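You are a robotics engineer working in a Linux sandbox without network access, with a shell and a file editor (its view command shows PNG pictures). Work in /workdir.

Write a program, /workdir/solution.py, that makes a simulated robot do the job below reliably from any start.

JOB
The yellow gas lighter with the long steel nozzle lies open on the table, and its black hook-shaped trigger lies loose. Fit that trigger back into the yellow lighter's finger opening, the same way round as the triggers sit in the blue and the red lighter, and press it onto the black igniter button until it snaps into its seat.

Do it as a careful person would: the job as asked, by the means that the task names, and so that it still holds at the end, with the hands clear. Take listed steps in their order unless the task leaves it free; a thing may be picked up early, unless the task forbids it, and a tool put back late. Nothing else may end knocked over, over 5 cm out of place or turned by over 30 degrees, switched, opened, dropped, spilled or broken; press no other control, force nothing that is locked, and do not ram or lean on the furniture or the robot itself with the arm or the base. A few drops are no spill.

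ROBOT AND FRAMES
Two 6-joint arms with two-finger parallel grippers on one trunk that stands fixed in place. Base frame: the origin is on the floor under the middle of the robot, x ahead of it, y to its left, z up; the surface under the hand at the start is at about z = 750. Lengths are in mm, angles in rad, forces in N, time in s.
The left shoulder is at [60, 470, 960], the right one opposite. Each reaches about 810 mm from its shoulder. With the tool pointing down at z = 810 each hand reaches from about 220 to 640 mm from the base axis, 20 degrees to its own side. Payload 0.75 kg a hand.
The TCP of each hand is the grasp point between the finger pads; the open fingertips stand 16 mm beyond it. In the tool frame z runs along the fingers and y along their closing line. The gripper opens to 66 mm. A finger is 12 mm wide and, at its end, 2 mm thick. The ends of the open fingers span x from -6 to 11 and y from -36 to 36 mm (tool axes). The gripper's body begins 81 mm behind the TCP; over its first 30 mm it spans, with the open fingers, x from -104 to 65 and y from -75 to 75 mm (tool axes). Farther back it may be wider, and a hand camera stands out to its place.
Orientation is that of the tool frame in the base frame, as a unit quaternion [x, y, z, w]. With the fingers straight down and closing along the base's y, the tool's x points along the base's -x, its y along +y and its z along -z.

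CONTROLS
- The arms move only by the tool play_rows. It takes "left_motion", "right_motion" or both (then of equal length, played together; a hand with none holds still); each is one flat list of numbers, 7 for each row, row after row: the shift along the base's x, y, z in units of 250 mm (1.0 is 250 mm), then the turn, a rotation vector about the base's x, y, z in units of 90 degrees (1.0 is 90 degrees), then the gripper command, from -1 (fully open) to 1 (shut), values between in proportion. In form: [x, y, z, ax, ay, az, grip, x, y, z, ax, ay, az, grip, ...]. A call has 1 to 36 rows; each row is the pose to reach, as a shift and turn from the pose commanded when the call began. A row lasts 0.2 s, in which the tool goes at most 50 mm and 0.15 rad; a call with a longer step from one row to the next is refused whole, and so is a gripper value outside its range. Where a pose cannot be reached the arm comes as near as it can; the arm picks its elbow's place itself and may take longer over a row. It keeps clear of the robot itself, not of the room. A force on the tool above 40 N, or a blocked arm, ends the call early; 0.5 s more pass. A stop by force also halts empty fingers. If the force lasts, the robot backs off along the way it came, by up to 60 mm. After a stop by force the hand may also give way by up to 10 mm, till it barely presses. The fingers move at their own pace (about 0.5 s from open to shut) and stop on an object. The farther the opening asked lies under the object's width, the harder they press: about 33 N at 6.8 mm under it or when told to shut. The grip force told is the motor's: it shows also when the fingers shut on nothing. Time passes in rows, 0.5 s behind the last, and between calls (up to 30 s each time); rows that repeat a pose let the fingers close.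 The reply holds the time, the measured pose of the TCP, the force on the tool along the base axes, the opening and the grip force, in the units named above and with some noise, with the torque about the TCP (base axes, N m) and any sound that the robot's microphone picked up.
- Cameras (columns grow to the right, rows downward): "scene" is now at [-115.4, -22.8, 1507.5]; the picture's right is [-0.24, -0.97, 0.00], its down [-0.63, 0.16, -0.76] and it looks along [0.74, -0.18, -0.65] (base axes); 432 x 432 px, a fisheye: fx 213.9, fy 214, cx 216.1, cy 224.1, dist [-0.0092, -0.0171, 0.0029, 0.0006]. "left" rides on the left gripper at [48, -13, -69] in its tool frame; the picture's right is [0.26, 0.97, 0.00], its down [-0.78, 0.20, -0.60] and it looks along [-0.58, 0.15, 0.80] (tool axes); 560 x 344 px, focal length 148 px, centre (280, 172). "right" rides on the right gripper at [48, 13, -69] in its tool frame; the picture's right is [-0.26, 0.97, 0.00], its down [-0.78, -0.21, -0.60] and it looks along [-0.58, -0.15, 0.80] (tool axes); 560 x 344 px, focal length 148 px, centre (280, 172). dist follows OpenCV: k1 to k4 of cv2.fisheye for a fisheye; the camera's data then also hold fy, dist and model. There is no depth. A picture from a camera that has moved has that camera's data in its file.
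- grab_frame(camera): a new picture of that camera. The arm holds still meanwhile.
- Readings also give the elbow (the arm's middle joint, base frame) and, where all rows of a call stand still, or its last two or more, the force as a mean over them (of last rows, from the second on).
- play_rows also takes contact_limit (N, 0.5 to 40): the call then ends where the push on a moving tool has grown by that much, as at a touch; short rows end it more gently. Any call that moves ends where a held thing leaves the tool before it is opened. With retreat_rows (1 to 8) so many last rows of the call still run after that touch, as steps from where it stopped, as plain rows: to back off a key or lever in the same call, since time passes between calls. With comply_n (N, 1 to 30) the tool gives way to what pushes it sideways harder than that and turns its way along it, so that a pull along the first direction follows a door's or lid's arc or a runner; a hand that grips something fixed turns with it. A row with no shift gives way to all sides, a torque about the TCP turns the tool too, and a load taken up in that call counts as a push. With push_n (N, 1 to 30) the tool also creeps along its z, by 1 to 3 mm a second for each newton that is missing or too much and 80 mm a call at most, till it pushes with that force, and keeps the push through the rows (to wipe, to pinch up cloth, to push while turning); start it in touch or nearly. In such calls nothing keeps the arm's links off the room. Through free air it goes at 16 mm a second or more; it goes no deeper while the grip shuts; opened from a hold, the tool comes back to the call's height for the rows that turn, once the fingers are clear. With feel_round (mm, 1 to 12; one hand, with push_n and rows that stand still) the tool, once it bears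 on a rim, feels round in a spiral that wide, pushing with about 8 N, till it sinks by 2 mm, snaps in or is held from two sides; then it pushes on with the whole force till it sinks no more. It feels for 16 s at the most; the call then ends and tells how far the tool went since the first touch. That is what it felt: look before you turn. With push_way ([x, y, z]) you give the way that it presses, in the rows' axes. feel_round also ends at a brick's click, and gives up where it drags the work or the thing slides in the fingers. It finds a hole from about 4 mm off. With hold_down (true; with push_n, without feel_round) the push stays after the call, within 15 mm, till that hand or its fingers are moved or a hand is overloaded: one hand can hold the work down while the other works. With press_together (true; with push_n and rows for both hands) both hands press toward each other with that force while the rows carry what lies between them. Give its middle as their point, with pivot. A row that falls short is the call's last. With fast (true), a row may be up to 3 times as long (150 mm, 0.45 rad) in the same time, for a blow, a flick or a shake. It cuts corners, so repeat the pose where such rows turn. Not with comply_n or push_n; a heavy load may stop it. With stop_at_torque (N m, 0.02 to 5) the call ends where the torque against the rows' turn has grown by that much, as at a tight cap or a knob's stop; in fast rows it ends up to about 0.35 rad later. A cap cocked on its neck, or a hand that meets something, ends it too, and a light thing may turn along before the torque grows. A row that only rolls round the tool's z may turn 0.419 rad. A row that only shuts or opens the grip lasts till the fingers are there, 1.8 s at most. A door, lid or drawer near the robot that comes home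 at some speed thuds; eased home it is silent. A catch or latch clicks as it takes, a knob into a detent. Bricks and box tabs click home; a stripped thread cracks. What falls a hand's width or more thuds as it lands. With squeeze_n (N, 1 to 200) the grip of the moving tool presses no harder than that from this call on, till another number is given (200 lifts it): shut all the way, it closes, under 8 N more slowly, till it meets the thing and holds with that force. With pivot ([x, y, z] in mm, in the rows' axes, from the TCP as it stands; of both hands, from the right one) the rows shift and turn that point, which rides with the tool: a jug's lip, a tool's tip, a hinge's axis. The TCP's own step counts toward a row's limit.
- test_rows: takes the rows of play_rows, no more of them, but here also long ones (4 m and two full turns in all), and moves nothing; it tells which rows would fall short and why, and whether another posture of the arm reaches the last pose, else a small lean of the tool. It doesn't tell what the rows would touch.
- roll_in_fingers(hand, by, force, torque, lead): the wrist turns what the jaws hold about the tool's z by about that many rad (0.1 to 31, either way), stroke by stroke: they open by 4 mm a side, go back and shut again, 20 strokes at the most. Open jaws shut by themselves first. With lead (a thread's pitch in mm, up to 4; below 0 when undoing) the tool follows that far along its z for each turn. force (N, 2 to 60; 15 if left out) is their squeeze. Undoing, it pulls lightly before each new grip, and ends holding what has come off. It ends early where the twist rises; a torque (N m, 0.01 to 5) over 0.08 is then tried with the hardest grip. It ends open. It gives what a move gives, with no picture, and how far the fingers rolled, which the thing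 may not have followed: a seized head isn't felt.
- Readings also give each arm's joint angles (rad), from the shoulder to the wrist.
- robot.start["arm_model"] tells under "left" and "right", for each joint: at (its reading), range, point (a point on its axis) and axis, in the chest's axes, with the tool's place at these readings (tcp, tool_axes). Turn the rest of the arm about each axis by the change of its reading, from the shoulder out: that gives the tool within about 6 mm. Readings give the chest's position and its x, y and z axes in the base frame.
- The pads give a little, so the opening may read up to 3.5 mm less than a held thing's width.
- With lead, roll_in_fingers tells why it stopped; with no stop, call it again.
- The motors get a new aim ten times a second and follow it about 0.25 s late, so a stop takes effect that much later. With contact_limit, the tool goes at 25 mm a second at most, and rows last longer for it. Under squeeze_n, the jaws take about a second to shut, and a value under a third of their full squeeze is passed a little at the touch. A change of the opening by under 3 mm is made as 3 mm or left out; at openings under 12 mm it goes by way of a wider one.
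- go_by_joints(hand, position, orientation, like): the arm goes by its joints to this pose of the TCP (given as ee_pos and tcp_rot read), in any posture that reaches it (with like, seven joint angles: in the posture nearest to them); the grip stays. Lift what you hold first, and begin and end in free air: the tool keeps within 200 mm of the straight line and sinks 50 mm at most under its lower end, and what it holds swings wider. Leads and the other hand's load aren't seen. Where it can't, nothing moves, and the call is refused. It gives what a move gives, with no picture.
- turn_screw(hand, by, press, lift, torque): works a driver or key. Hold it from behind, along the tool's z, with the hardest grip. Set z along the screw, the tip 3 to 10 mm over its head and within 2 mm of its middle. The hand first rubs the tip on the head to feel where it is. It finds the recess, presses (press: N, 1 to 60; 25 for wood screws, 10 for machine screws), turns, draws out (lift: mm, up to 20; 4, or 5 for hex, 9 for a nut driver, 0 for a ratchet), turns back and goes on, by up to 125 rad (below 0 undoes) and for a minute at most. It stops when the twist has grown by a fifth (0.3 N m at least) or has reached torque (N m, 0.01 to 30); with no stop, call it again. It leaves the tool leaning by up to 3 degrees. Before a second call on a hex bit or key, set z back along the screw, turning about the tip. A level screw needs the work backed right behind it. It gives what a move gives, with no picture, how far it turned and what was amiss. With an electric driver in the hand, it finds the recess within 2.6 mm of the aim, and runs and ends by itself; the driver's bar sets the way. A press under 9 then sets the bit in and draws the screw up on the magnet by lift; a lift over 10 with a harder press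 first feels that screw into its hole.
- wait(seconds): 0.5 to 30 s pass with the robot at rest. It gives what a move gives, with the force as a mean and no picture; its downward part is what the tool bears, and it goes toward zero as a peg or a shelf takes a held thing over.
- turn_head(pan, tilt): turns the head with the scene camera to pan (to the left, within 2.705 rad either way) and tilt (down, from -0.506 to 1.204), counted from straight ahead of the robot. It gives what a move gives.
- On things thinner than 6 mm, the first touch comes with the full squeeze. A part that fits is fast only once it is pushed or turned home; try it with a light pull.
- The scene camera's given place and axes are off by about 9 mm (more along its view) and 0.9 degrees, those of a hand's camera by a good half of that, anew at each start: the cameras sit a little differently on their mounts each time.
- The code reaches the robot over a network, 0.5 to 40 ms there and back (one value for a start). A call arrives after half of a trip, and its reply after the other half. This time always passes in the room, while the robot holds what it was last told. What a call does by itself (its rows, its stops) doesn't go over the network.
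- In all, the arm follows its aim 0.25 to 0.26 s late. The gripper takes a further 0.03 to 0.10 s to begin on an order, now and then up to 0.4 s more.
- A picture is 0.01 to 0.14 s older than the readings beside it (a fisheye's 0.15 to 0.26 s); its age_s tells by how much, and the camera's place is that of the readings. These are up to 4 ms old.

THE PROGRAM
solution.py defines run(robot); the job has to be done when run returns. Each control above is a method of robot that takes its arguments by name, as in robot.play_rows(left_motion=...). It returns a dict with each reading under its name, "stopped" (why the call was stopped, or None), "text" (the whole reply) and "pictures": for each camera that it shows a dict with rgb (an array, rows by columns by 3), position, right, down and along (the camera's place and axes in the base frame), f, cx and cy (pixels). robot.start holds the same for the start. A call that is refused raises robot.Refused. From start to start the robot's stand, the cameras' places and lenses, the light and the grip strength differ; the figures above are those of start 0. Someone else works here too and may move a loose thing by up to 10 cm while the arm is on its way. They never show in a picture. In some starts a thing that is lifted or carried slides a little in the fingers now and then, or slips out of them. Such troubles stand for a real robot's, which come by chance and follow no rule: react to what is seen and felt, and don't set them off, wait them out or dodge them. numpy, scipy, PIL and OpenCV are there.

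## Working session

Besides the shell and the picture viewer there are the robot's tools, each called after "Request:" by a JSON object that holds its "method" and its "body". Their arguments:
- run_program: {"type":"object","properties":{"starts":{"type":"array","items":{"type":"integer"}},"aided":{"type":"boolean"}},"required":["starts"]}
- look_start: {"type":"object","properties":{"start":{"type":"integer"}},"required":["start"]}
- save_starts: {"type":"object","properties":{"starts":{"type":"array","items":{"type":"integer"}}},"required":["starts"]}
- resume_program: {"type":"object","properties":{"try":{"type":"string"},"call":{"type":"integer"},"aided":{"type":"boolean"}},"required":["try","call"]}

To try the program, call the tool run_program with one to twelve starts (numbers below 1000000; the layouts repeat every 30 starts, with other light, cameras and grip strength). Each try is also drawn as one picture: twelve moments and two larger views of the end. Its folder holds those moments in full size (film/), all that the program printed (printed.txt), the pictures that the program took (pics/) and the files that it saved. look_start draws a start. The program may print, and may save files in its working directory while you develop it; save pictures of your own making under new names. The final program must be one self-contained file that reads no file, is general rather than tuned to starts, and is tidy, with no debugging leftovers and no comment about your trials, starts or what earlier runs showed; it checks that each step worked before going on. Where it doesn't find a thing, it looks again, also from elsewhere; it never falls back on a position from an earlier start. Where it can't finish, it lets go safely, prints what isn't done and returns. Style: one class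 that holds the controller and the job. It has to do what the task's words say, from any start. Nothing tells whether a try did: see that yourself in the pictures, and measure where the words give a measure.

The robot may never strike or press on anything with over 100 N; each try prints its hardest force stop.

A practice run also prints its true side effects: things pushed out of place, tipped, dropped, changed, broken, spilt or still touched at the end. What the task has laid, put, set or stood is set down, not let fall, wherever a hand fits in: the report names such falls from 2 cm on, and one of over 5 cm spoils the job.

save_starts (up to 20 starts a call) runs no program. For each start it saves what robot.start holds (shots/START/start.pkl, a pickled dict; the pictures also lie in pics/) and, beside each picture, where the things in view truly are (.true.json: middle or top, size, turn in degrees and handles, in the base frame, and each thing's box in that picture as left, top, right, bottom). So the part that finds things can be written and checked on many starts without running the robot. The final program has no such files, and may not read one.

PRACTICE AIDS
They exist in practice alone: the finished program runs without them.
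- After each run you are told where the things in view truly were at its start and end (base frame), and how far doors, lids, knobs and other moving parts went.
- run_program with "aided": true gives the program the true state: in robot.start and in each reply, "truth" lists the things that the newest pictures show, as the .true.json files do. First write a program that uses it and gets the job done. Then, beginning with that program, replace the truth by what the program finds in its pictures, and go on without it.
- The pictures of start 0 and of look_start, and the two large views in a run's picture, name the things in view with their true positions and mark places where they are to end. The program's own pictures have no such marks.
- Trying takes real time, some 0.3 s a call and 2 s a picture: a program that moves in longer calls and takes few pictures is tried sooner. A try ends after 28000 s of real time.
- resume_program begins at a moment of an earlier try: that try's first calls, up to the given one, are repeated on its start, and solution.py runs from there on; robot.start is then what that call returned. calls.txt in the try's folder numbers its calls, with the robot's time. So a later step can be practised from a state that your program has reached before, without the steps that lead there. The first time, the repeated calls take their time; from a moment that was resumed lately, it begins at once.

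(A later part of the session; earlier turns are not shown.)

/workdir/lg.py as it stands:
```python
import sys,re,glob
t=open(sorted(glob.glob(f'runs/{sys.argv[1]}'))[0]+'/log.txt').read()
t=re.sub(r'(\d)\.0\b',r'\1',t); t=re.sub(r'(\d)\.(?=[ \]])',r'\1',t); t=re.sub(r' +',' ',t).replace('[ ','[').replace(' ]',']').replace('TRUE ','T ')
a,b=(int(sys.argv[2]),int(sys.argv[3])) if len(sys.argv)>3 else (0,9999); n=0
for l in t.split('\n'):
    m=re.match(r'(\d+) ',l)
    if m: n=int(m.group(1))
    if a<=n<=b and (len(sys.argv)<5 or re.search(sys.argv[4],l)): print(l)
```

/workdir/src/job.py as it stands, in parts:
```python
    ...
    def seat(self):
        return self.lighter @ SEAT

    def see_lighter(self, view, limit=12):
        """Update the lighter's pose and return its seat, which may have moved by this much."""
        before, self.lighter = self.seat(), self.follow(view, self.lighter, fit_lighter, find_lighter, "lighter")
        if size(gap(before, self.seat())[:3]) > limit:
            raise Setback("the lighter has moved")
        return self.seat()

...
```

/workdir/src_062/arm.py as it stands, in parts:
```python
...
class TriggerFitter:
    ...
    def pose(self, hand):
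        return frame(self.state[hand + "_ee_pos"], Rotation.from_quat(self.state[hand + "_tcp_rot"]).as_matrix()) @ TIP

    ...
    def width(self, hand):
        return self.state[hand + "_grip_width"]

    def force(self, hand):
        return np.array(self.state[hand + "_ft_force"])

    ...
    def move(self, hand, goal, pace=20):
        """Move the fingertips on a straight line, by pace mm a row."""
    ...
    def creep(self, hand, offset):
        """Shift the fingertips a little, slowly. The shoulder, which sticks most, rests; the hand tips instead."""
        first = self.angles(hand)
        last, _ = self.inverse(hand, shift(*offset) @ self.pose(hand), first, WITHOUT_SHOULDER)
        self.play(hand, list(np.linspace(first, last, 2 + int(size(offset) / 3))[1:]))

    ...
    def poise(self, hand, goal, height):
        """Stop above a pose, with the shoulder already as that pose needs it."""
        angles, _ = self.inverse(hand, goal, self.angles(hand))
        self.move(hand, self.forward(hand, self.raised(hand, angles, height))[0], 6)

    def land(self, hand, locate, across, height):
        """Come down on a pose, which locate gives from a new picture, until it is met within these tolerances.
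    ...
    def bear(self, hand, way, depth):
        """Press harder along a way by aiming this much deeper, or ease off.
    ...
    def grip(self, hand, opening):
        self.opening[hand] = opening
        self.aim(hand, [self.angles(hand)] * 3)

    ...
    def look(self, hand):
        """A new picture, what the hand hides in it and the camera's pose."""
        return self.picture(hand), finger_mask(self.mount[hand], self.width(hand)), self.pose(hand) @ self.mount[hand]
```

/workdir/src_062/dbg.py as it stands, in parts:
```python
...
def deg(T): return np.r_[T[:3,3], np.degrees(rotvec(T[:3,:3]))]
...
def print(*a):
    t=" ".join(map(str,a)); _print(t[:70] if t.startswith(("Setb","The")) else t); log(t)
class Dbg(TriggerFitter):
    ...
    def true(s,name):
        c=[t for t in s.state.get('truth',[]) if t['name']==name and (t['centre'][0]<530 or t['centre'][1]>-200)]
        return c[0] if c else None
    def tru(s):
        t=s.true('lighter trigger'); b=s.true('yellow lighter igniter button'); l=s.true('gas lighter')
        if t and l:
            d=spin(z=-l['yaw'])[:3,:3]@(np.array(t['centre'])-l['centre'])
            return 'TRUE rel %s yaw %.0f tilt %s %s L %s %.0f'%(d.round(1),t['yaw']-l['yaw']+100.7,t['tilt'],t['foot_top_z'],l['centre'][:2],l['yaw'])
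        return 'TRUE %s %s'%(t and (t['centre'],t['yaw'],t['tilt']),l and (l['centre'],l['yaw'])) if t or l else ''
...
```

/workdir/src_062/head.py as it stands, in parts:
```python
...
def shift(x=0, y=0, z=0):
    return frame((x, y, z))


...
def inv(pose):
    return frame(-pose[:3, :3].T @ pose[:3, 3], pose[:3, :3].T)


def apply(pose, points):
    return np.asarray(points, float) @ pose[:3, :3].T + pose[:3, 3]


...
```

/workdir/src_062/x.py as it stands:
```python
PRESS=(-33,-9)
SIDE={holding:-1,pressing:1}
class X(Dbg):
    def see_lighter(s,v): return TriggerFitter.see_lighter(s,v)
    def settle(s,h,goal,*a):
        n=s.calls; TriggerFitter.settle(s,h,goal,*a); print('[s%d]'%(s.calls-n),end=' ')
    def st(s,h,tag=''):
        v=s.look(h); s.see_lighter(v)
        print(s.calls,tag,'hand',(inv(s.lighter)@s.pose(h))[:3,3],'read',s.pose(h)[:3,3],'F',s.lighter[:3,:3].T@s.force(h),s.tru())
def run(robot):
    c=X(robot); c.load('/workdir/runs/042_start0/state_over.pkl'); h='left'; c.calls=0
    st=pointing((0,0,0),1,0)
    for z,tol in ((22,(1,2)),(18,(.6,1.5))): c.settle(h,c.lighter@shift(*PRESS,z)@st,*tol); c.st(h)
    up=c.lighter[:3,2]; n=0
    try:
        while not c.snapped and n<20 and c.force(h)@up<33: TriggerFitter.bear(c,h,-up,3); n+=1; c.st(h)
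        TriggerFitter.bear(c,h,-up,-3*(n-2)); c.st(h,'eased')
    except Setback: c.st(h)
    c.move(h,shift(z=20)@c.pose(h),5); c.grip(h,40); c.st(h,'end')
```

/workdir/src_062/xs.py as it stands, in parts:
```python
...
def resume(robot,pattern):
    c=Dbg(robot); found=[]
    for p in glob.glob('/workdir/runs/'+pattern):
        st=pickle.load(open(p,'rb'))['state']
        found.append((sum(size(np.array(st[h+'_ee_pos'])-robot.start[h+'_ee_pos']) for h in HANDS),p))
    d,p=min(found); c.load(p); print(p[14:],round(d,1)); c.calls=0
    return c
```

Request:
{"method": "run_program", "body": {"starts": [112,113,114,115,116,117,118,119], "aided": true}}

```text
start 112: the program ran to its end; ended at 136 s after 91 calls; force stops 0; side effects: none; picture: runs/062_start112/film.png
truly, at the start (base frame, mm): yellow lighter igniter button middle [327.0, 61.0, 759.0], slid to -0.0 (shut 0.0, open 4.0); ignition wire middle [355.0, 58.0, 761.0]; gas hose middle [348.0, 55.0, 756.0]; gas lighter middle [381.0, 55.0, 757.0], turned 0.0 degrees; yellow lighter gas lever middle [316.0, 51.0, 761.0], slid to -0.0 (shut 0.0, open 4.0); lighter trigger middle [435.0, -37.0, 754.0], turned -90.0 degrees; lighter cover middle [598.0, 134.0, 755.0], turned 58.0 degrees; lighter cover middle [575.0, -293.0, 764.0], turned 3.0 degrees; small screwdriver middle [625.0, -57.0, 758.0], turned 51.0 degrees; gas lighter middle [631.0, -290.0, 757.0], turned 3.0 degrees; lighter trigger middle [598.0, -289.0, 759.0], turned -90.0 degrees; tape roll middle [622.0, 295.0, 763.0], turned -70.0 degrees; lace mat middle [650.0, 50.0, 750.0], its own corners [[526.0, 223.0, 750.0], [526.0, -123.0, 750.0], [774.0, -124.0, 750.0], [774.0, 223.0, 750.0]], 100% lying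 open; lighter cover middle [585.0, -367.0, 764.0], turned -4.0 degrees; lighter collar middle [647.0, -296.0, 759.0], turned 5.0 degrees; gas lighter middle [641.0, -370.0, 757.0], turned -4.0 degrees
truly, at the end (base frame, mm): yellow lighter igniter button middle [326.0, 61.0, 759.0], slid to -0.0 (shut 0.0, open 4.0); lighter cover middle [575.0, -293.0, 764.0], turned 3.0 degrees; yellow lighter gas lever middle [315.0, 51.0, 761.0], slid to -0.0 (shut 0.0, open 4.0); lighter trigger middle [349.0, 56.0, 759.0], turned -108.0 degrees; ignition wire middle [353.0, 56.0, 757.0]; gas hose middle [346.0, 54.0, 756.0]; lighter cover middle [585.0, -367.0, 764.0], turned -4.0 degrees; gas lighter middle [380.0, 54.0, 757.0], turned 0.0 degrees; yellow lighter flame lever middle [306.0, 38.0, 759.0], turned to 0.0 degrees (shut -14.0, open 14.0); gas lighter middle [631.0, -290.0, 757.0], turned 3.0 degrees; pliers middle [548.0, 512.0, 758.0], turned -22.0 degrees; gas lighter middle [641.0, -370.0, 757.0], turned -4.0 degrees; tape roll middle [622.0, 295.0, 763.0], turned -70.0 degrees; candle snuffer middle [536.0, -567.0, 766.0], turned -78.0 degrees; lighter cover middle [598.0, 134.0, 755.0], turned 58.0 degrees; small screwdriver middle [625.0, -57.0, 758.0], turned 51.0 degrees
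truly, parts that move: yellow lighter igniter button slides from 0 (shut) to 4 (open) mm: -0 at the start, -0 to 0.1 on the way, -0 at the end; yellow lighter gas lever slides from 0 (shut) to 4 (open) mm: -0 at the start, -0 to -0 on the way, -0 at the end; yellow lighter flame lever turns from -14 (shut) to 14 (open) degrees: 0 at the start, 0 to 0 on the way, 0 at the end
The trigger has snapped into its seat.
l+1/0 r-1/15 L1 L1 L2 rel[-0.9 -0.9  1.6] [-31. 2. 3.] yaw -8 tilt 4 seat[ 0.1 -0.3  5.2 -1.9] L2 snap@77 press28/15N seat[ 0.1  0.2  2.  -0.6]

start 113: the program ran to its end; ended at 216 s after 149 calls; force stops 0; side effects: none; picture: runs/062_start113/film.png
truly, at the start (base frame, mm): yellow lighter igniter button middle [327.0, 11.0, 759.0], slid to -0.0 (shut 0.0, open 4.0); ignition wire middle [355.0, 8.0, 761.0]; gas hose middle [348.0, 5.0, 756.0]; gas lighter middle [381.0, 5.0, 757.0], turned 0.0 degrees; yellow lighter gas lever middle [316.0, 1.0, 761.0], slid to -0.0 (shut 0.0, open 4.0); yellow lighter flame lever middle [307.0, -12.0, 759.0], turned to 0.0 degrees (shut -14.0, open 14.0); lighter cover middle [598.0, 84.0, 755.0], turned 58.0 degrees; lighter trigger middle [435.0, -87.0, 754.0], turned -90.0 degrees; tape roll middle [622.0, 245.0, 763.0], turned -70.0 degrees; lace mat middle [650.0, 0.0, 750.0], its own corners [[526.0, 173.0, 750.0], [526.0, -173.0, 750.0], [774.0, -174.0, 750.0], [774.0, 173.0, 750.0]], 100% lying open; tweezers middle [555.0, 376.0, 754.0], turned -8.0 degrees; lighter cover middle [575.0, -343.0, 764.0], turned 3.0 degrees; small screwdriver middle [625.0, -107.0, 758.0], turned 51.0 degrees; gas lighter middle [631.0, -340.0, 757.0], turned 3.0 degrees; lighter trigger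 middle [598.0, -339.0, 759.0], turned -90.0 degrees; lighter cover middle [585.0, -417.0, 764.0], turned -4.0 degrees
truly, at the end (base frame, mm): lighter cover middle [575.0, -343.0, 764.0], turned 3.0 degrees; tweezers middle [555.0, 376.0, 754.0], turned -8.0 degrees; lighter cover middle [585.0, -417.0, 764.0], turned -4.0 degrees; pliers middle [548.0, 462.0, 758.0], turned -22.0 degrees; gas lighter middle [631.0, -340.0, 757.0], turned 3.0 degrees; yellow lighter flame lever middle [305.0, -12.0, 759.0], turned to 0.0 degrees (shut -14.0, open 14.0); gas lighter middle [641.0, -420.0, 757.0], turned -4.0 degrees; yellow lighter gas lever middle [315.0, 1.0, 761.0], slid to -0.0 (shut 0.0, open 4.0); gas lighter middle [380.0, 2.0, 757.0], turned -2.0 degrees; lighter trigger middle [350.0, 5.0, 759.0], turned -111.0 degrees; ignition wire middle [354.0, 5.0, 757.0]; gas hose middle [347.0, 3.0, 756.0]; tape roll middle [622.0, 245.0, 763.0], turned -70.0 degrees; lighter collar middle [646.0, -346.0, 759.0], turned 5.0 degrees; small screwdriver middle [625.0, -107.0, 758.0], turned 51.0 degrees; candle snuffer middle [536.0, -617.0, 766.0], turned -78.0 degrees
truly, parts that move: yellow lighter igniter button slides from 0 (shut) to 4 (open) mm: -0 at the start, -0 to -0 on the way, -0 at the end; yellow lighter gas lever slides from 0 (shut) to 4 (open) mm: -0 at the start, -0 to -0 on the way, -0 at the end; yellow lighter flame lever turns from -14 (shut) to 14 (open) degrees: 0 at the start, 0 to 0 on the way, 0 at the end; tweezer arm turns from 0 (shut) to 4 (open) degrees: -0 at the start, -0 to -0 on the way, -0 at the end
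Setback: the trigger has tipped in the fingers
Setback: the trigger has tipped in the fingers
Setback: the trigger couldn't be put into the opening
The trigger has snapped into its seat.
r+1/0 r-1/0 L2 L2 L0 PUTBACK rel[ 88.4 -87.2  -6.8] [ 56. -88. -3.] yaw 11 tilt 0 r+1/0 r-1/5 L1 L3 L2 rel[ 0.6 -0.6  1.7] [-31.1 0.9 3. ] yaw -8 tilt 4 seat[ 0.2 -0.3  6.8 -2.6] L4 snap@136 press28/16N seat[ 0.1  0.   1.6 -1.7]

start 114: the program ran to its end; ended at 104 s after 77 calls; force stops 0; side effects: none; picture: runs/062_start114/film.png
truly, at the start (base frame, mm): yellow lighter flame lever middle [307.0, 88.0, 759.0], turned to 0.0 degrees (shut -14.0, open 14.0); yellow lighter gas lever middle [316.0, 101.0, 761.0], slid to -0.0 (shut 0.0, open 4.0); gas lighter middle [381.0, 105.0, 757.0], turned 0.0 degrees; lighter trigger middle [435.0, 13.0, 754.0], turned -90.0 degrees; gas hose middle [348.0, 105.0, 756.0]; ignition wire middle [355.0, 108.0, 761.0]; tape roll middle [622.0, 345.0, 763.0], turned -70.0 degrees; tweezers middle [555.0, 476.0, 754.0], turned -8.0 degrees; tweezer arm middle [550.0, 481.0, 754.0], turned to -0.0 degrees (shut 0.0, open 4.0); lighter cover middle [598.0, 185.0, 755.0], turned 58.0 degrees; pliers middle [548.0, 563.0, 758.0], turned -22.0 degrees; tape tile middle [685.0, 425.0, 751.0], turned -82.0 degrees; small screwdriver middle [625.0, -7.0, 758.0], turned 51.0 degrees; lighter cover middle [575.0, -243.0, 764.0], turned 3.0 degrees; lace mat middle [650.0, 100.0, 750.0], its own corners [[526.0, 273.0, 750.0], [526.0, -73.0, 750.0], [774.0, -73.0, 750.0], [774.0, 273.0, 750.0]], 100% lying open; gas lighter middle [631.0, -240.0, 757.0], turned 3.0 degrees
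truly, at the end (base frame, mm): yellow lighter igniter button middle [326.0, 112.0, 759.0], slid to -0.0 (shut 0.0, open 4.0); yellow lighter gas lever middle [314.0, 102.0, 761.0], slid to -0.0 (shut 0.0, open 4.0); lighter trigger middle [349.0, 106.0, 759.0], turned -110.0 degrees; ignition wire middle [353.0, 106.0, 757.0]; gas lighter middle [380.0, 103.0, 757.0], turned -2.0 degrees; gas hose middle [346.0, 104.0, 756.0]; yellow lighter flame lever middle [305.0, 89.0, 759.0], turned to 0.0 degrees (shut -14.0, open 14.0); lighter cover middle [585.0, -316.0, 764.0], turned -4.0 degrees; lighter cover middle [575.0, -243.0, 764.0], turned 3.0 degrees; gas lighter middle [642.0, -320.0, 757.0], turned -4.0 degrees; gas lighter middle [631.0, -240.0, 757.0], turned 3.0 degrees; tape roll middle [622.0, 345.0, 763.0], turned -70.0 degrees; candle snuffer middle [536.0, -516.0, 766.0], turned -78.0 degrees; lighter cover middle [598.0, 185.0, 755.0], turned 58.0 degrees; lighter collar middle [647.0, -246.0, 759.0], turned 6.0 degrees
truly, parts that move: yellow lighter flame lever turns from -14 (shut) to 14 (open) degrees: 0 at the start, 0 to 0 on the way, 0 at the end; yellow lighter gas lever slides from 0 (shut) to 4 (open) mm: -0 at the start, -0 to -0 on the way, -0 at the end; tweezer arm turns from 0 (shut) to 4 (open) degrees: -0 at the start, -0 to -0 on the way, -0 at the end; yellow lighter igniter button slides from 0 (shut) to 4 (open) mm: -0 at the start, -0 to 0.3 on the way, -0 at the end
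The trigger has snapped into its seat.
l+1/0 l-1/-5 L1 L3 L1 rel[ 0.9 -1.5  3. ] [-31.1 0.9 2. ] yaw -8 tilt 6 seat[-0.2 -0.1  7.5 -1.4] L1 snap@64 press16/11N seat[-0.   0.   3.3 -1. ]

start 115: the program ran to its end; ended at 120 s after 85 calls; force stops 0; side effects: none; picture: runs/062_start115/film.png
truly, at the start (base frame, mm): lighter trigger middle [435.0, -37.0, 754.0], turned -90.0 degrees; ignition wire middle [355.0, 58.0, 761.0]; gas lighter middle [381.0, 55.0, 757.0], turned 0.0 degrees; gas hose middle [348.0, 55.0, 756.0]; small screwdriver middle [625.0, -57.0, 758.0], turned 51.0 degrees; lighter cover middle [575.0, -293.0, 764.0], turned 3.0 degrees; lighter trigger middle [598.0, -289.0, 759.0], turned -90.0 degrees; gas lighter middle [631.0, -290.0, 757.0], turned 3.0 degrees; lighter cover middle [585.0, -366.0, 764.0], turned -4.0 degrees; lighter collar middle [647.0, -296.0, 759.0], turned 6.0 degrees; lighter cover middle [598.0, 135.0, 755.0], turned 58.0 degrees; lighter trigger middle [608.0, -365.0, 759.0], turned -90.0 degrees; lighter collar middle [690.0, -66.0, 759.0], turned -174.0 degrees; gas lighter middle [642.0, -370.0, 757.0], turned -4.0 degrees; lace mat middle [650.0, 50.0, 750.0], its own corners [[526.0, 223.0, 750.0], [526.0, -123.0, 750.0], [774.0, -123.0, 750.0], [774.0, 223.0, 750.0]], 100% lying open; lighter collar middle [656.0, -378.0, 759.0], turned -1.0 degrees
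truly, at the end (base frame, mm): yellow lighter igniter button middle [326.0, 60.0, 759.0], slid to -0.0 (shut 0.0, open 4.0); lighter cover middle [575.0, -293.0, 764.0], turned 3.0 degrees; yellow lighter gas lever middle [315.0, 50.0, 761.0], slid to -0.0 (shut 0.0, open 4.0); lighter trigger middle [349.0, 54.0, 759.0], turned -108.0 degrees; ignition wire middle [353.0, 55.0, 757.0]; gas hose middle [346.0, 53.0, 756.0]; gas lighter middle [380.0, 53.0, 757.0], turned 0.0 degrees; lighter cover middle [585.0, -366.0, 764.0], turned -4.0 degrees; yellow lighter flame lever middle [305.0, 37.0, 759.0], turned to 0.0 degrees (shut -14.0, open 14.0); gas lighter middle [631.0, -290.0, 757.0], turned 3.0 degrees; gas lighter middle [642.0, -370.0, 757.0], turned -4.0 degrees; tape roll middle [622.0, 295.0, 763.0], turned -70.0 degrees; candle snuffer middle [536.0, -566.0, 766.0], turned -78.0 degrees; lighter cover middle [598.0, 135.0, 755.0], turned 58.0 degrees; lighter collar middle [647.0, -296.0, 759.0], turned 6.0 degrees; tape tile middle [685.0, 375.0, 751.0], turned -82.0 degrees
truly, parts that move: yellow lighter gas lever slides from 0 (shut) to 4 (open) mm: -0 at the start, -0 to -0 on the way, -0 at the end; yellow lighter igniter button slides from 0 (shut) to 4 (open) mm: -0 at the start, -0 to 0.1 on the way, -0 at the end; yellow lighter flame lever turns from -14 (shut) to 14 (open) degrees: 0 at the start, 0 to 0 on the way, 0 at the end
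The trigger has snapped into its seat.
l+1/0 r-1/15 L1 L2 L2 rel[-0.3 -1.2  1.8] [-31. 1. 2.] yaw -8 tilt 5 seat[-0.  -0.2  4.  -1.3] L2 snap@71 press24/15N seat[ 0.1  0.2  1.9 -0.7]

start 116: the program ran to its end; ended at 118 s after 85 calls; force stops 0; side effects: none; picture: runs/062_start116/film.png
truly, at the start (base frame, mm): ignition wire middle [355.0, 8.0, 761.0]; yellow lighter gas lever middle [316.0, 1.0, 761.0], slid to -0.0 (shut 0.0, open 4.0); gas lighter middle [381.0, 5.0, 757.0], turned 0.0 degrees; yellow lighter flame lever middle [307.0, -12.0, 759.0], turned to 0.0 degrees (shut -14.0, open 14.0); lighter trigger middle [435.0, -87.0, 754.0], turned -90.0 degrees; lighter cover middle [598.0, 84.0, 755.0], turned 58.0 degrees; tape roll middle [622.0, 245.0, 763.0], turned -70.0 degrees; lace mat middle [650.0, 0.0, 750.0], its own corners [[526.0, 173.0, 750.0], [526.0, -173.0, 750.0], [774.0, -174.0, 750.0], [774.0, 173.0, 750.0]], 100% lying open; small screwdriver middle [625.0, -107.0, 758.0], turned 51.0 degrees; lighter cover middle [575.0, -343.0, 764.0], turned 3.0 degrees; gas lighter middle [631.0, -340.0, 757.0], turned 3.0 degrees
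truly, at the end (base frame, mm): lighter cover middle [575.0, -343.0, 764.0], turned 3.0 degrees; pliers middle [548.0, 462.0, 758.0], turned -22.0 degrees; lighter cover middle [585.0, -417.0, 764.0], turned -4.0 degrees; gas lighter middle [631.0, -340.0, 757.0], turned 3.0 degrees; yellow lighter flame lever middle [304.0, -15.0, 759.0], turned to 0.0 degrees (shut -14.0, open 14.0); gas lighter middle [641.0, -420.0, 757.0], turned -4.0 degrees; yellow lighter gas lever middle [314.0, -2.0, 761.0], slid to -0.0 (shut 0.0, open 4.0); gas lighter middle [379.0, 0.0, 757.0], turned -1.0 degrees; lighter trigger middle [348.0, 2.0, 759.0], turned -109.0 degrees; gas hose middle [346.0, 0.0, 756.0]; ignition wire middle [352.0, 3.0, 757.0]; tape roll middle [622.0, 245.0, 763.0], turned -70.0 degrees; candle snuffer middle [536.0, -617.0, 766.0], turned -78.0 degrees; lighter cover middle [598.0, 84.0, 755.0], turned 58.0 degrees; tape tile middle [685.0, 325.0, 751.0], turned -82.0 degrees
truly, parts that move: yellow lighter gas lever slides from 0 (shut) to 4 (open) mm: -0 at the start, -0 to -0 on the way, -0 at the end; yellow lighter flame lever turns from -14 (shut) to 14 (open) degrees: 0 at the start, 0 to 0 on the way, 0 at the end; yellow lighter igniter button slides from 0 (shut) to 4 (open) mm: -0 at the start, -0 to 0.1 on the way, -0 at the end; tweezer arm turns from 0 (shut) to 4 (open) degrees: -0 at the start, -0 to -0 on the way, -0 at the end
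The trigger has snapped into its seat.
r+1/0 r-1/5 L1 L1 L7 rel[-0.2 -1.2  2. ] [-31. 1. 3.] yaw -8 tilt 6 seat[-0.2 -0.5 10.2 -1.4] L1 snap@73 press28/16N seat[ 0.1 -0.1  6.5 -1. ]

start 117: the program ran to its end; ended at 293 s after 211 calls; force stops 0; side effects: none; picture: runs/062_start117/film.png
truly, at the start (base frame, mm): lighter trigger middle [435.0, 13.0, 754.0], turned -90.0 degrees; yellow lighter flame lever middle [307.0, 88.0, 759.0], turned to 0.0 degrees (shut -14.0, open 14.0); yellow lighter gas lever middle [316.0, 101.0, 761.0], slid to -0.0 (shut 0.0, open 4.0); gas lighter middle [381.0, 105.0, 757.0], turned 0.0 degrees; ignition wire middle [355.0, 108.0, 761.0]; gas hose middle [348.0, 105.0, 756.0]; small screwdriver middle [625.0, -7.0, 758.0], turned 51.0 degrees; lighter cover middle [575.0, -243.0, 764.0], turned 3.0 degrees; lighter cover middle [598.0, 184.0, 755.0], turned 58.0 degrees; lighter trigger middle [598.0, -239.0, 759.0], turned -90.0 degrees; gas lighter middle [631.0, -240.0, 757.0], turned 3.0 degrees; tape roll middle [622.0, 345.0, 763.0], turned -70.0 degrees; lighter cover middle [585.0, -317.0, 764.0], turned -4.0 degrees; lighter collar middle [690.0, -16.0, 759.0], turned -174.0 degrees; tweezers middle [555.0, 476.0, 754.0], turned -8.0 degrees; lace mat middle [650.0, 100.0, 750.0], its own corners [[526.0, 273.0, 750.0], [526.0, -73.0, 750.0], [774.0, -74.0, 750.0], [774.0, 273.0, 750.0]], 100% lying open
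truly, at the end (base frame, mm): yellow lighter igniter button middle [329.0, 107.0, 759.0], slid to -0.0 (shut 0.0, open 4.0); yellow lighter gas lever middle [318.0, 96.0, 761.0], slid to -0.0 (shut 0.0, open 4.0); lighter trigger middle [352.0, 103.0, 759.0], turned -104.0 degrees; ignition wire middle [356.0, 104.0, 757.0]; gas hose middle [349.0, 101.0, 756.0]; gas lighter middle [383.0, 103.0, 757.0], turned 2.0 degrees; yellow lighter flame lever middle [309.0, 83.0, 759.0], turned to 0.0 degrees (shut -14.0, open 14.0); lighter cover middle [585.0, -317.0, 764.0], turned -4.0 degrees; lighter cover middle [575.0, -243.0, 764.0], turned 3.0 degrees; gas lighter middle [642.0, -320.0, 757.0], turned -4.0 degrees; gas lighter middle [631.0, -240.0, 757.0], turned 3.0 degrees; candle snuffer middle [536.0, -517.0, 766.0], turned -78.0 degrees; tape roll middle [622.0, 345.0, 763.0], turned -70.0 degrees; lighter cover middle [598.0, 184.0, 755.0], turned 58.0 degrees; lighter collar middle [647.0, -246.0, 759.0], turned 5.0 degrees
truly, parts that move: yellow lighter flame lever turns from -14 (shut) to 14 (open) degrees: 0 at the start, 0 to 0 on the way, 0 at the end; yellow lighter gas lever slides from 0 (shut) to 4 (open) mm: -0 at the start, -0 to -0 on the way, -0 at the end; yellow lighter igniter button slides from 0 (shut) to 4 (open) mm: -0 at the start, -0 to -0 on the way, -0 at the end; tweezer arm turns from 0 (shut) to 4 (open) degrees: -0 at the start, -0 to -0 on the way, -0 at the end
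Setback: the trigger has tipped in the fingers
Setback: the trigger has tipped in the fingers
Setback: the trigger couldn't be put into the opening
The trigger has snapped into its seat.
l+1/0 l-1/-5 L2 L2 L4 L1 PUTBACK rel[108.  -78.3  -6.5] [ 57. -96. -3.] yaw 11 tilt 0 l+1/0 l-1/-10 r-1/15 L1 L5 PUTBACK rel[ 37.7 -66.   -9.4] [ -4. -65. -3.] yaw -7 tilt 0 l-1/0 L1 L4 L3 rel[0.4 0.  2.8] [-32. 1.1 2. ] yaw -5 tilt 6 seat[-1.3  1.2 12.3  3.6] L6 snap@198 press24/19N seat[-0.3  0.3  1.9  1.3]

start 118: the program ran to its end; ended at 118 s after 82 calls; force stops 0; side effects: none; picture: runs/062_start118/film.png
truly, at the start (base frame, mm): lighter trigger middle [435.0, -37.0, 754.0], turned -90.0 degrees; lighter cover middle [575.0, -293.0, 764.0], turned 3.0 degrees; ignition wire middle [355.0, 58.0, 761.0]; gas lighter middle [381.0, 55.0, 757.0], turned 0.0 degrees; gas hose middle [348.0, 55.0, 756.0]; small screwdriver middle [625.0, -57.0, 758.0], turned 51.0 degrees; gas lighter middle [631.0, -290.0, 757.0], turned 3.0 degrees; lighter trigger middle [598.0, -289.0, 759.0], turned -90.0 degrees; lighter cover middle [585.0, -366.0, 764.0], turned -4.0 degrees; lighter collar middle [647.0, -296.0, 759.0], turned 6.0 degrees; gas lighter middle [642.0, -370.0, 757.0], turned -4.0 degrees; lighter trigger middle [608.0, -365.0, 759.0], turned -90.0 degrees; lighter collar middle [690.0, -66.0, 759.0], turned -174.0 degrees; lighter collar middle [656.0, -378.0, 759.0], turned -1.0 degrees; lighter cover middle [598.0, 135.0, 755.0], turned 58.0 degrees; lace mat middle [650.0, 50.0, 750.0], its own corners [[526.0, 223.0, 750.0], [526.0, -123.0, 750.0], [774.0, -123.0, 750.0], [774.0, 223.0, 750.0]], 100% lying open
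truly, at the end (base frame, mm): yellow lighter igniter button middle [327.0, 61.0, 759.0], slid to -0.0 (shut 0.0, open 4.0); lighter cover middle [575.0, -293.0, 764.0], turned 3.0 degrees; yellow lighter gas lever middle [316.0, 51.0, 761.0], slid to -0.0 (shut 0.0, open 4.0); lighter trigger middle [350.0, 56.0, 759.0], turned -108.0 degrees; ignition wire middle [355.0, 57.0, 757.0]; gas hose middle [348.0, 54.0, 756.0]; gas lighter middle [381.0, 54.0, 757.0], turned 0.0 degrees; lighter cover middle [585.0, -366.0, 764.0], turned -4.0 degrees; yellow lighter flame lever middle [307.0, 38.0, 759.0], turned to 0.0 degrees (shut -14.0, open 14.0); gas lighter middle [631.0, -290.0, 757.0], turned 3.0 degrees; gas lighter middle [642.0, -370.0, 757.0], turned -4.0 degrees; tape roll middle [622.0, 295.0, 763.0], turned -70.0 degrees; candle snuffer middle [536.0, -566.0, 766.0], turned -78.0 degrees; lighter cover middle [598.0, 135.0, 755.0], turned 58.0 degrees; lighter collar middle [647.0, -296.0, 759.0], turned 6.0 degrees; tape tile middle [685.0, 375.0, 751.0], turned -82.0 degrees
truly, parts that move: yellow lighter igniter button slides from 0 (shut) to 4 (open) mm: -0 at the start, -0 to 0.1 on the way, -0 at the end; yellow lighter gas lever slides from 0 (shut) to 4 (open) mm: -0 at the start, -0 to -0 on the way, -0 at the end; yellow lighter flame lever turns from -14 (shut) to 14 (open) degrees: 0 at the start, 0 to 0 on the way, 0 at the end
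The trigger has snapped into its seat.
l+1/0 r-1/15 L1 L1 L2 rel[ 0.1 -0.9  2.6] [-31. 1. 3.] yaw -8 tilt 5 seat[ 0.1 -0.5  3.  -1. ] L2 snap@68 press20/13N seat[-0.1  0.2  4.7 -0.4]

start 119: the program ran to its end; ended at 352 s after 247 calls; force stops 1, the hardest at 40 N; side effects: none; picture: runs/062_start119/film.png
truly, at the start (base frame, mm): yellow lighter igniter button middle [327.0, 61.0, 759.0], slid to -0.0 (shut 0.0, open 4.0); lighter trigger middle [435.0, -37.0, 754.0], turned -90.0 degrees; ignition wire middle [355.0, 58.0, 761.0]; gas lighter middle [381.0, 55.0, 757.0], turned 0.0 degrees; yellow lighter flame lever middle [307.0, 38.0, 759.0], turned to 0.0 degrees (shut -14.0, open 14.0); gas hose middle [348.0, 55.0, 756.0]; yellow lighter gas lever middle [316.0, 51.0, 761.0], slid to -0.0 (shut 0.0, open 4.0); small screwdriver middle [625.0, -57.0, 758.0], turned 51.0 degrees; lighter cover middle [575.0, -293.0, 764.0], turned 3.0 degrees; lighter trigger middle [598.0, -289.0, 759.0], turned -90.0 degrees; gas lighter middle [631.0, -290.0, 757.0], turned 3.0 degrees; lighter cover middle [598.0, 134.0, 755.0], turned 58.0 degrees; lighter collar middle [690.0, -66.0, 759.0], turned -174.0 degrees; lighter cover middle [585.0, -367.0, 764.0], turned -4.0 degrees; lighter collar middle [647.0, -296.0, 759.0], turned 5.0 degrees; tape roll middle [622.0, 295.0, 763.0], turned -70.0 degrees
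truly, at the end (base frame, mm): yellow lighter igniter button middle [315.0, 52.0, 759.0], slid to -0.0 (shut 0.0, open 4.0); lighter cover middle [575.0, -293.0, 764.0], turned 3.0 degrees; lighter cover middle [585.0, -367.0, 764.0], turned -4.0 degrees; lighter trigger middle [338.0, 47.0, 759.0], turned -106.0 degrees; yellow lighter gas lever middle [305.0, 41.0, 761.0], slid to -0.0 (shut 0.0, open 4.0); ignition wire middle [343.0, 48.0, 756.0]; gas hose middle [336.0, 45.0, 755.0]; gas lighter middle [370.0, 47.0, 757.0], turned 2.0 degrees; yellow lighter flame lever middle [296.0, 28.0, 759.0], turned to 0.0 degrees (shut -14.0, open 14.0); gas lighter middle [631.0, -290.0, 757.0], turned 3.0 degrees; gas lighter middle [641.0, -370.0, 757.0], turned -4.0 degrees; tape roll middle [622.0, 295.0, 763.0], turned -70.0 degrees; candle snuffer middle [536.0, -567.0, 766.0], turned -78.0 degrees; lighter collar middle [647.0, -296.0, 759.0], turned 5.0 degrees; lighter cover middle [598.0, 134.0, 755.0], turned 58.0 degrees; tape tile middle [685.0, 375.0, 751.0], turned -82.0 degrees
truly, parts that move: yellow lighter igniter button slides from 0 (shut) to 4 (open) mm: -0 at the start, -0 to 0.1 on the way, -0 at the end; yellow lighter flame lever turns from -14 (shut) to 14 (open) degrees: 0 at the start, 0 to 0 on the way, 0 at the end; yellow lighter gas lever slides from 0 (shut) to 4 (open) mm: -0 at the start, -0 to -0 on the way, -0 at the end; tweezer arm turns from 0 (shut) to 4 (open) degrees: -0 at the start, -0 to -0 on the way, -0 at the end
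Setback: the trigger isn't held as it should be
Setback: the trigger isn't held as it should be
Setback: the trigger couldn't be put into the opening
Setback: the left arm was stopped in row 3 (left hand): the force on t
Setback: the trigger didn't snap in
The trigger has snapped into its seat.
l+1/0 r-1/15 L2 L5 PUTBACK rel[ 93.1 -79.5  -8. ] [ 53. -98. -3.] yaw 26 tilt 0 l+1/0 r-1/15 L1 L4 L1 rel[-0.8 -1.   0.9] [-31. 1. 3.] yaw -9 tilt 4 seat[-0.  -0.5  2.5 -1.6] L1 STOP@143 l+1/0 seat[-1.9  2.2  0.6  7.6] r-1/15 seat[-2.1  0.7 -1.5  5.7] REPICK L2 L7 L3 rel[-0.6 -0.4 -0.8] [-31. 1.1 2. ] yaw -8 tilt 6 seat[ 0.  -0.8 -2.2 -0.4] L2 snap@234 press20/15N seat[-0.2  0.1  3.5 -0.1]
```

```bash
cd /workdir; python3 lg.py 062_start119 112 152 | grep -v KEPT | cut -c1-170; echo; python3 lg.py 062_start119 30 56 'held|land|Setb|released'| cut -c1-170; echo; python3 lg.py 062_start113 24 48 'held|land|Setb|TRUE|lighter|stretch'| cut -c1-170; echo;  python3 lg.py 062_start117 30 66 'held|land|Setb|creep'| cut -c1-170
```

```text
112 v43 released T rel [-31 1 3] yaw -9 tilt 4 [754, 765] L [380, 53] 0
119 v44 lighter [385.5 48 753.6 -2.3 -2.6 -3.2] moved 8.3 T rel [-31 1 3] yaw -9 tilt 4 [754, 765] L [380, 53] 0
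122 v45 lighter [383.4 47.4 752.2 -1.2 -2.6 -3.3] moved 2.6 T rel [-31 1 3] yaw -9 tilt 4 [754, 765] L [380, 53] 0
122 v45 laid [-0 -0.5 0.7 1.8 2.5 -1.6]
125 v46 lighter [382.4 46.6 751.9 -1.6 -2.5 -3.4] moved 1.3 T rel [-31 1 3] yaw -9 tilt 4 [754, 765] L [380, 53] 0
127 v47 lighter [381.9 46.2 751.4 -1.3 -2.4 -3.4] moved 0.8 T rel [-31 1 3] yaw -9 tilt 4 [754, 765] L [380, 53] 0
129 v48 lighter [381.3 46.6 751.5 -0.9 -2.5 -3.4] moved 0.6 T rel [-31 1 3] yaw -9 tilt 4 [754, 765] L [380, 53] 0
129 land [1.1 0.1 0.5] [0.6 0.6 -0.2]
130 creep [0.3 -0.1 -7.2] got [-0.5 0.2 -6.3]
131 bear 4 at [0.4 0.3 1.3] F [8.5 -12.3 6]
132 bear 4 at [0.1 0.4 1.2] F [5.3 -8.4 7.6]
133 bear 4 at [0 0.5 1.1] F [3.5 -6.7 8.1]
134 bear 4 at [-0.9 1.8 -0.3] F [-0.9 -0.2 9.9]
135 bear 4 at [-1 2.1 -0.4] F [-1 0.6 12.2]
136 bear 4 at [-0.9 2.4 -0.6] F [-1 0.9 14.5]
137 bear 4 at [-1 2.4 -0.8] F [2.3 -4.1 17.6]
138 bear 4 at [-1.2 2.6 -0.7] F [0.9 -0.6 19]
139 bear 4 at [-1.3 2.8 -0.9] F [3.3 -3.9 22.2]
140 bear 4 at [-1.8 3.4 -1] F [-4.3 6.4 23.5]
141 bear 4 at [-2 3.6 -1.2] F [9.3 -12.6 26.5]
142 bear 4 at [-2 3.8 -1.3] F [8.6 -14 30.6]
 call 143 HEARD None STOPPED stopped in row 3 (left hand): the force on the tool passed its limit at 40 N (the readings are from after the stop); the commanded pose is no
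Setback: the left arm was stopped in row 3 (left hand): the force on the tool passed its limit at 40 N (the readings are from after the stop); the commanded pose is now t
144 creep [0 0 14] got [-0.1 1.7 12.3]
Setback: the trigger didn't snap in
150 v49 found yellow lighter [383.5 48.2 752.1 -1.5 -2.4 -3.9] T rel [-32.1 3.4 0] yaw -0 tilt 8 [750, 763] L [380, 53] -1
150 choose left side 1 lean 0 [0]

37 land [-0.5 -1 -1.4] [-0.5 -1.3 -1.5] [-0.3 -0.4 -1.3] [0.6 1.1 2.2] [0.4 -1 -0.9] [1.5 -1.9 -0.6]
39 v17 held [0.3 -0.3 -1.4 2 -1.1 -0.5] w 11.7 seat [92.6 -83.3 -10.2 -0.4 -0.3 17.5]
42 v18 held [0.4 -0.1 -1.7 1.9 -0.2 0.1] w 11.7 seat [94.2 -83.4 21.6 -1.6 0.3 17.6]
Setback: the trigger isn't held as it should be
Setback: the trigger isn't held as it should be
Setback: the trigger couldn't be put into the opening
52 v21 released T rel [53 -98 -3] yaw 26 tilt 0 [750, 758] L [381, 55] 0

24 land [-0.9 -2.1 -0.8] [-0.5 0.2 1.8] [-0.2 0.1 -0.2]
27 stretch 1.031
32 land [-1.1 -0.2 -1.4] [0.8 -0.2 -0.2] [2.7 -1.9 0.5]
34 v15 held [0.7 0.5 -1.1 5.9 -2.5 1.5] w 11.6 seat [87.8 -90 -7.2 -3.7 -1.5 15.7]
37 v16 held [0.7 0.7 -1.4 5.8 -2.4 1.5] w 11.6 seat [87.5 -89.7 23.8 -4.6 -0.2 15.5]
39 v17 held [0.7 0.7 -1.5 5.2 -2.3 1.6] w 11.6 seat [0.3 -1.2 23.5 -5.8 1.3 0.1]
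39 v17 lighter [383.8 3.1 749.8 -2.4 0.7 4.2] moved 0.6 T rel [-32 0 26] yaw -6 tilt 3 [778, 788] L [381, 5] 0
41 v18 held [0.7 0.9 -1.7 5.8 -2.2 1.6] w 11.6 seat [2.1 -1.3 22.8 -8.2 0.4 -0.6]
41 v18 lighter [383.8 2.8 749.8 -2.3 0.9 4.1] moved 0.3 T rel [-29 1 25] yaw -6 tilt 5 [776, 787] L [381, 5] 0
43 v19 held [1 1.3 -2.1 8.1 -2.3 2.3] w 11.6 seat [-0.9 -3.1 5.4 -9 2.8 -0.5]
43 v19 lighter [384.2 3.5 749.5 -2.2 0.8 4.1] moved 0.9 T rel [-32 -2 7] yaw -6 tilt 5 [758, 770] L [381, 5] 0
43 land [-2.5 -1.9 -0.2]
Setback: the trigger has tipped in the fingers
Setback: the trigger has tipped in the fingers
Setback: the trigger couldn't be put into the opening

32 land [0.5 1.4 -2.2] [-0.6 0.2 0.8] [0.4 0.3 -0.1]
34 v14 held [0.5 0.7 0.3 1.7 -0.1 0.7] w 11.7 seat [100.2 -77.4 -10.3 -1.1 -0.5 17.7]
35 creep [0 0 12] got [0.2 0.1 12.3]
37 v15 held [0.5 0.7 0.1 1.6 -0.3 0.7] w 11.7 seat [103.5 -78.2 18.7 -0.1 0.8 17.8]
39 v16 held [0.5 0.6 0.1 1.3 -0.6 1] w 11.4 seat [1 -1 34 -2.4 1 -0.1]
41 v17 held [0.6 0.4 0.6 -2.8 -0.6 0.4] w 11.7 seat [-1 1.3 17.6 6.5 2.5 -0.9]
43 v18 held [0.7 0.2 0.8 -4.4 -0.5 -0.1] w 11.4 seat [3.4 -1.2 10.2 4.6 0.7 0.6]
45 v19 held [0.7 0.2 0.8 -4.7 -0.7 -0] w 11.4 seat [1.1 -1.8 9.9 4.9 1 0]
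47 v20 held [0.6 0.4 0.7 -4.4 -0.7 -0.3] w 11.4 seat [-1.3 0 7.3 5.1 1.2 0.1]
49 v21 held [0.7 0.2 0.7 -4.2 -0.7 0] w 11.4 seat [-0.2 -0.3 7.8 4.3 1.2 -0.2]
49 land [4.1 -1.5 2.8] [0.7 -1 1.8] [-0.8 1.3 -0.7] [-0.1 0.3 0.1] [0.3 0.6 -0.3]
50 creep [0.2 -0.1 -6.1] got [-0.7 0.9 -6.9]
51 v22 held [0.8 0.5 0.1 0.8 -1.6 0.6] w 11.7 seat [-1.6 -0.2 2.1 -1.3 1 -1]
53 v23 held [0.6 1.3 -0.8 7 -2.4 1.7] w 11.7 seat [0.1 -1.4 8.6 -6.8 2.9 -1.2]
55 v24 held [0.6 1.5 -1.1 8.8 -2.6 2.4] w 11.7 seat [1.2 -2.3 9 -8.6 2.6 -0.7]
55 land [0.7 -1 0.6] [0.1 0.6 -1.6]
Setback: the trigger has tipped in the fingers
Setback: the trigger has tipped in the fingers
Setback: the trigger couldn't be put into the opening
61 creep [0 0 14] got [0.1 0.1 12.7]
```

```bash
cd /workdir; cat src/xs.py; cat src/x55.py; cat xr.sh; ls runs/062_start119 | grep state
```

```text
import glob
def resume(robot,pattern):
    c=Dbg(robot); found=[]
    for p in glob.glob('/workdir/runs/'+pattern):
        st=pickle.load(open(p,'rb'))['state']
        found.append((sum(size(np.array(st[h+'_ee_pos'])-robot.start[h+'_ee_pos']) for h in HANDS),p))
    d,p=min(found); c.load(p); print(p[14:],round(d,1)); c.calls=0
    return c
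def run(robot):
    c=Dbg(robot); c.load('/workdir/runs/047_start10/state_withdraw_80.pkl'); h='left'; c.calls=0
    c.lead[h]=c.log[-1]['lead1'].copy(); stance=c.stance
    def rel(): return (inv(c.seat())@c.pose(h))[:3,3]-(0,0,3.3)
    def st(tag):
        c.see_lighter(c.look(h)); l=c.true('gas lighter')
        print(tag,rel(),'Fz',c.force(h)[2],c.tru()[5:],l and l['tilt'],c.snapped)
    down=-c.lighter[:3,2]
    try:
        for P in ((-6,-5.5),(-6,-3),(-6,-8)):
            S=shift(P[0],P[1],3.3+8)@frame(rotation=stance[:3,:3])
            c.land(h,lambda: c.see_lighter(c.look(h))@S,0.8,1.5); st(P)
            for k in range(7):
                c.creep(h,down*2); st('  down')
                if c.force(h)[2]>5 or rel()[2]<0.5: break
            c.creep(h,(0,0,9)); st('  up')
    except Setback as e: print('Setback',str(e)[:130])
#!/bin/bash
# xr.sh file start hand 'python lines'
cd /workdir; (echo "$4"; sed "s/START/$2/;s/HAND/$3/" src/$1) > src/x.py; ./mk.sh head.py arm.py job.py dbg.py x.py
state_insert_102.pkl
state_insert_193.pkl
state_insert_42.pkl
state_insert_44.pkl
state_press_122.pkl
state_press_219.pkl
state_release_109.pkl
state_release_206.pkl
state_release_49.pkl
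state_repick_163.pkl
state_table_11.pkl
state_table_76.pkl
state_withdraw_0.pkl
state_withdraw_146.pkl
state_withdraw_242.pkl
state_withdraw_46.pkl
```

```bash
cd /workdir; cat > src/x60.py <<'E'
def run(robot):
    c=resume(robot,'062_start119/state_press_122.pkl'); h='left'; stance=c.stance
    def st(tag):
        c.look(h); l=c.true('gas lighter')
        print(tag,deg(inv(c.seat())@c.pose(h)@inv(stance))[:3],'F',c.force(h),'w',c.width(h),c.tru()[5:],l and l['tilt'],c.snapped)
    c.grip(h,4)
    c.move(h,c.seat()@shift(z=30)@stance,8)
    c.poise(h,c.see_lighter(c.look(h))@stance,19)
    c.land(h,lambda: c.see_lighter(c.look(h))@shift(z=7.5)@stance,1.2,2); st('landed')
    down=-c.lighter[:3,2]
    c.creep(h,down*(apply(inv(c.seat()),(c.pose(h)@inv(stance))[:3,3])[2]-0.8)); st('creep')
    for k in range(8):
        c.bear(h,down,4); st('bear')
        if c.snapped: break
E
./mk.sh head.py arm.py job.py dbg.py xs.py x60.py
```

```text
(no output)
```

Request:
{"method": "resume_program", "body": {"try": "062_start119", "call": 122, "aided": true}}

```text
start 119: the program ran to its end; ended at 200 s after 26 calls; force stops 0; side effects: lighter trigger is still touched; picture: runs/063_start119/film.png
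truly, at the start (base frame, mm): yellow lighter igniter button middle [327.0, 61.0, 759.0], slid to -0.0 (shut 0.0, open 4.0); lighter trigger middle [435.0, -37.0, 754.0], turned -90.0 degrees; ignition wire middle [355.0, 58.0, 761.0]; gas lighter middle [381.0, 55.0, 757.0], turned 0.0 degrees; yellow lighter flame lever middle [307.0, 38.0, 759.0], turned to 0.0 degrees (shut -14.0, open 14.0); gas hose middle [348.0, 55.0, 756.0]; yellow lighter gas lever middle [316.0, 51.0, 761.0], slid to -0.0 (shut 0.0, open 4.0); small screwdriver middle [625.0, -57.0, 758.0], turned 51.0 degrees; lighter cover middle [575.0, -293.0, 764.0], turned 3.0 degrees; lighter trigger middle [598.0, -289.0, 759.0], turned -90.0 degrees; gas lighter middle [631.0, -290.0, 757.0], turned 3.0 degrees; lighter cover middle [598.0, 134.0, 755.0], turned 58.0 degrees; lighter collar middle [690.0, -66.0, 759.0], turned -174.0 degrees; lighter cover middle [585.0, -367.0, 764.0], turned -4.0 degrees; lighter collar middle [647.0, -296.0, 759.0], turned 5.0 degrees; tape roll middle [622.0, 295.0, 763.0], turned -70.0 degrees
truly, at the end (base frame, mm): yellow lighter igniter button middle [326.0, 60.0, 759.0], slid to 0.0 (shut 0.0, open 4.0); gas lighter middle [380.0, 53.0, 757.0], turned -1.0 degrees; lighter trigger middle [348.0, 55.0, 757.0], turned -108.0 degrees; gas hose middle [347.0, 53.0, 755.0]; ignition wire middle [353.0, 55.0, 756.0]; yellow lighter gas lever middle [315.0, 50.0, 761.0], slid to -0.0 (shut 0.0, open 4.0); yellow lighter flame lever middle [306.0, 37.0, 759.0], turned to 0.0 degrees (shut -14.0, open 14.0); nozzle insulator middle [587.0, -5.0, 754.0], turned -62.0 degrees; lighter cover middle [598.0, 134.0, 755.0], turned 58.0 degrees; small screwdriver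 middle [625.0, -57.0, 758.0], turned 51.0 degrees; lace mat middle [650.0, 50.0, 750.0], its own corners [[526.0, 223.0, 750.0], [526.0, -123.0, 750.0], [774.0, -124.0, 750.0], [774.0, 223.0, 750.0]], 100% lying open; lighter cover middle [575.0, -293.0, 764.0], turned 3.0 degrees; lighter cover middle [585.0, -367.0, 764.0], turned -4.0 degrees; lighter collar middle [690.0, -66.0, 759.0], turned -174.0 degrees; gas lighter middle [631.0, -290.0, 757.0], turned 3.0 degrees; tape roll middle [622.0, 295.0, 763.0], turned -70.0 degrees
truly, parts that move: yellow lighter igniter button slides from 0 (shut) to 4 (open) mm: -0 at the start, -0 to -0 on the way, 0 at the end; yellow lighter flame lever turns from -14 (shut) to 14 (open) degrees: 0 at the start, 0 to 0 on the way, 0 at the end; yellow lighter gas lever slides from 0 (shut) to 4 (open) mm: -0 at the start, -0 to -0 on the way, -0 at the end
062_start119/state_press_122.pkl 0.4
landed [0.4 0.5 7. ] F [ 2.5 -6.4 -0.7] w 4.7 rel [-31.   1.   3.] yaw -9 tilt 4 [754.0, 765.0] L [380.0, 53.0] 0 0 False
creep [0.8 1.2 2. ] F [ 3.5 -6.5  0.6] w 4.7 rel [-31.   1.   3.] yaw -9 tilt 4 [754.0, 765.0] L [380.0, 53.0] 0 0 False
bear [0.9 1.3 1.3] F [  9.5 -14.2   4.6] w 4.7 rel [-31.   1.   1.] yaw -8 tilt 6 [753.0, 764.0] L [380.0, 53.0] 0 0 False
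bear [0.7 1.3 1.1] F [ 1.7 -4.8  6.9] w 4.7 rel [-31.    0.5   1. ] yaw -7 tilt 8 [752.0, 764.0] L [380.0, 53.0] -1 0 False
bear [0.6 1.4 1.1] F [ 2.8 -7.   8.1] w 4.7 rel [-31.    0.5   1. ] yaw -7 tilt 8 [751.0, 765.0] L [380.0, 53.0] -1 0 False
bear [0.2 1.4 0.7] F [-1.3 -0.7 10.4] w 4.5 rel [-31.   1.   0.] yaw -8 tilt 9 [751.0, 764.0] L [380.0, 53.0] 0 0 False
bear [-0.5  2.5 -0.7] F [ 3.2 -4.8 11.6] w 4.9 rel [-32.   2.   0.] yaw -7 tilt 8 [750.0, 763.0] L [380.0, 53.0] 0 0 False
bear [-0.6  2.7 -0.8] F [ 4.4 -6.9 15.1] w 4.9 rel [-32.   2.   0.] yaw -7 tilt 8 [750.0, 763.0] L [380.0, 53.0] 0 0 False
bear [-0.7  2.8 -0.9] F [  8.4 -13.   18.4] w 4.9 rel [-32.    1.4   0. ] yaw -6 tilt 8 [750.0, 763.0] L [380.0, 53.0] -1 0 False
bear [-0.7  2.9 -1. ] F [ 4.3 -7.9 20.9] w 4.9 rel [-32.    1.4   0. ] yaw -6 tilt 8 [750.0, 763.0] L [380.0, 53.0] -1 0 False
```

```bash
cd /workdir; ls runs/061_start108 runs/059_start102 | grep press; cat > src/x61.py <<'E'
def run(robot):
    c=resume(robot,'06[12]_start1*/state_press_*.pkl'); h='left'; stance=shift(DX,DY)@c.stance
    def st(tag):
        c.look(h)
        print(tag,deg(inv(c.seat())@c.pose(h)@inv(stance))[:3],'Fz',c.force(h)[2],' '.join(c.tru()[9:].split(' L ')[0].split()),c.snapped)
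    c.grip(h,W)
    c.move(h,c.seat()@shift(z=30)@stance,8)
    c.poise(h,c.see_lighter(c.look(h))@stance,19)
    c.land(h,lambda: c.see_lighter(c.look(h))@shift(z=7.5)@stance,1.2,2); st('landed')
    down=-c.lighter[:3,2]
    c.creep(h,down*(apply(inv(c.seat()),(c.pose(h)@inv(stance))[:3,3])[2]-0.8)); st('creep')
    for k in range(9):
        c.bear(h,down,4)
        if k<4 or k==8 or c.snapped: st('bear')
        if c.snapped: break
E
(echo "W,DX,DY=8,-1.2,0"; cat src/x61.py) > src/x.py; ./mk.sh head.py arm.py job.py dbg.py xs.py x.py
```

```text
state_press_59.pkl
state_press_224.pkl
state_press_89.pkl
```

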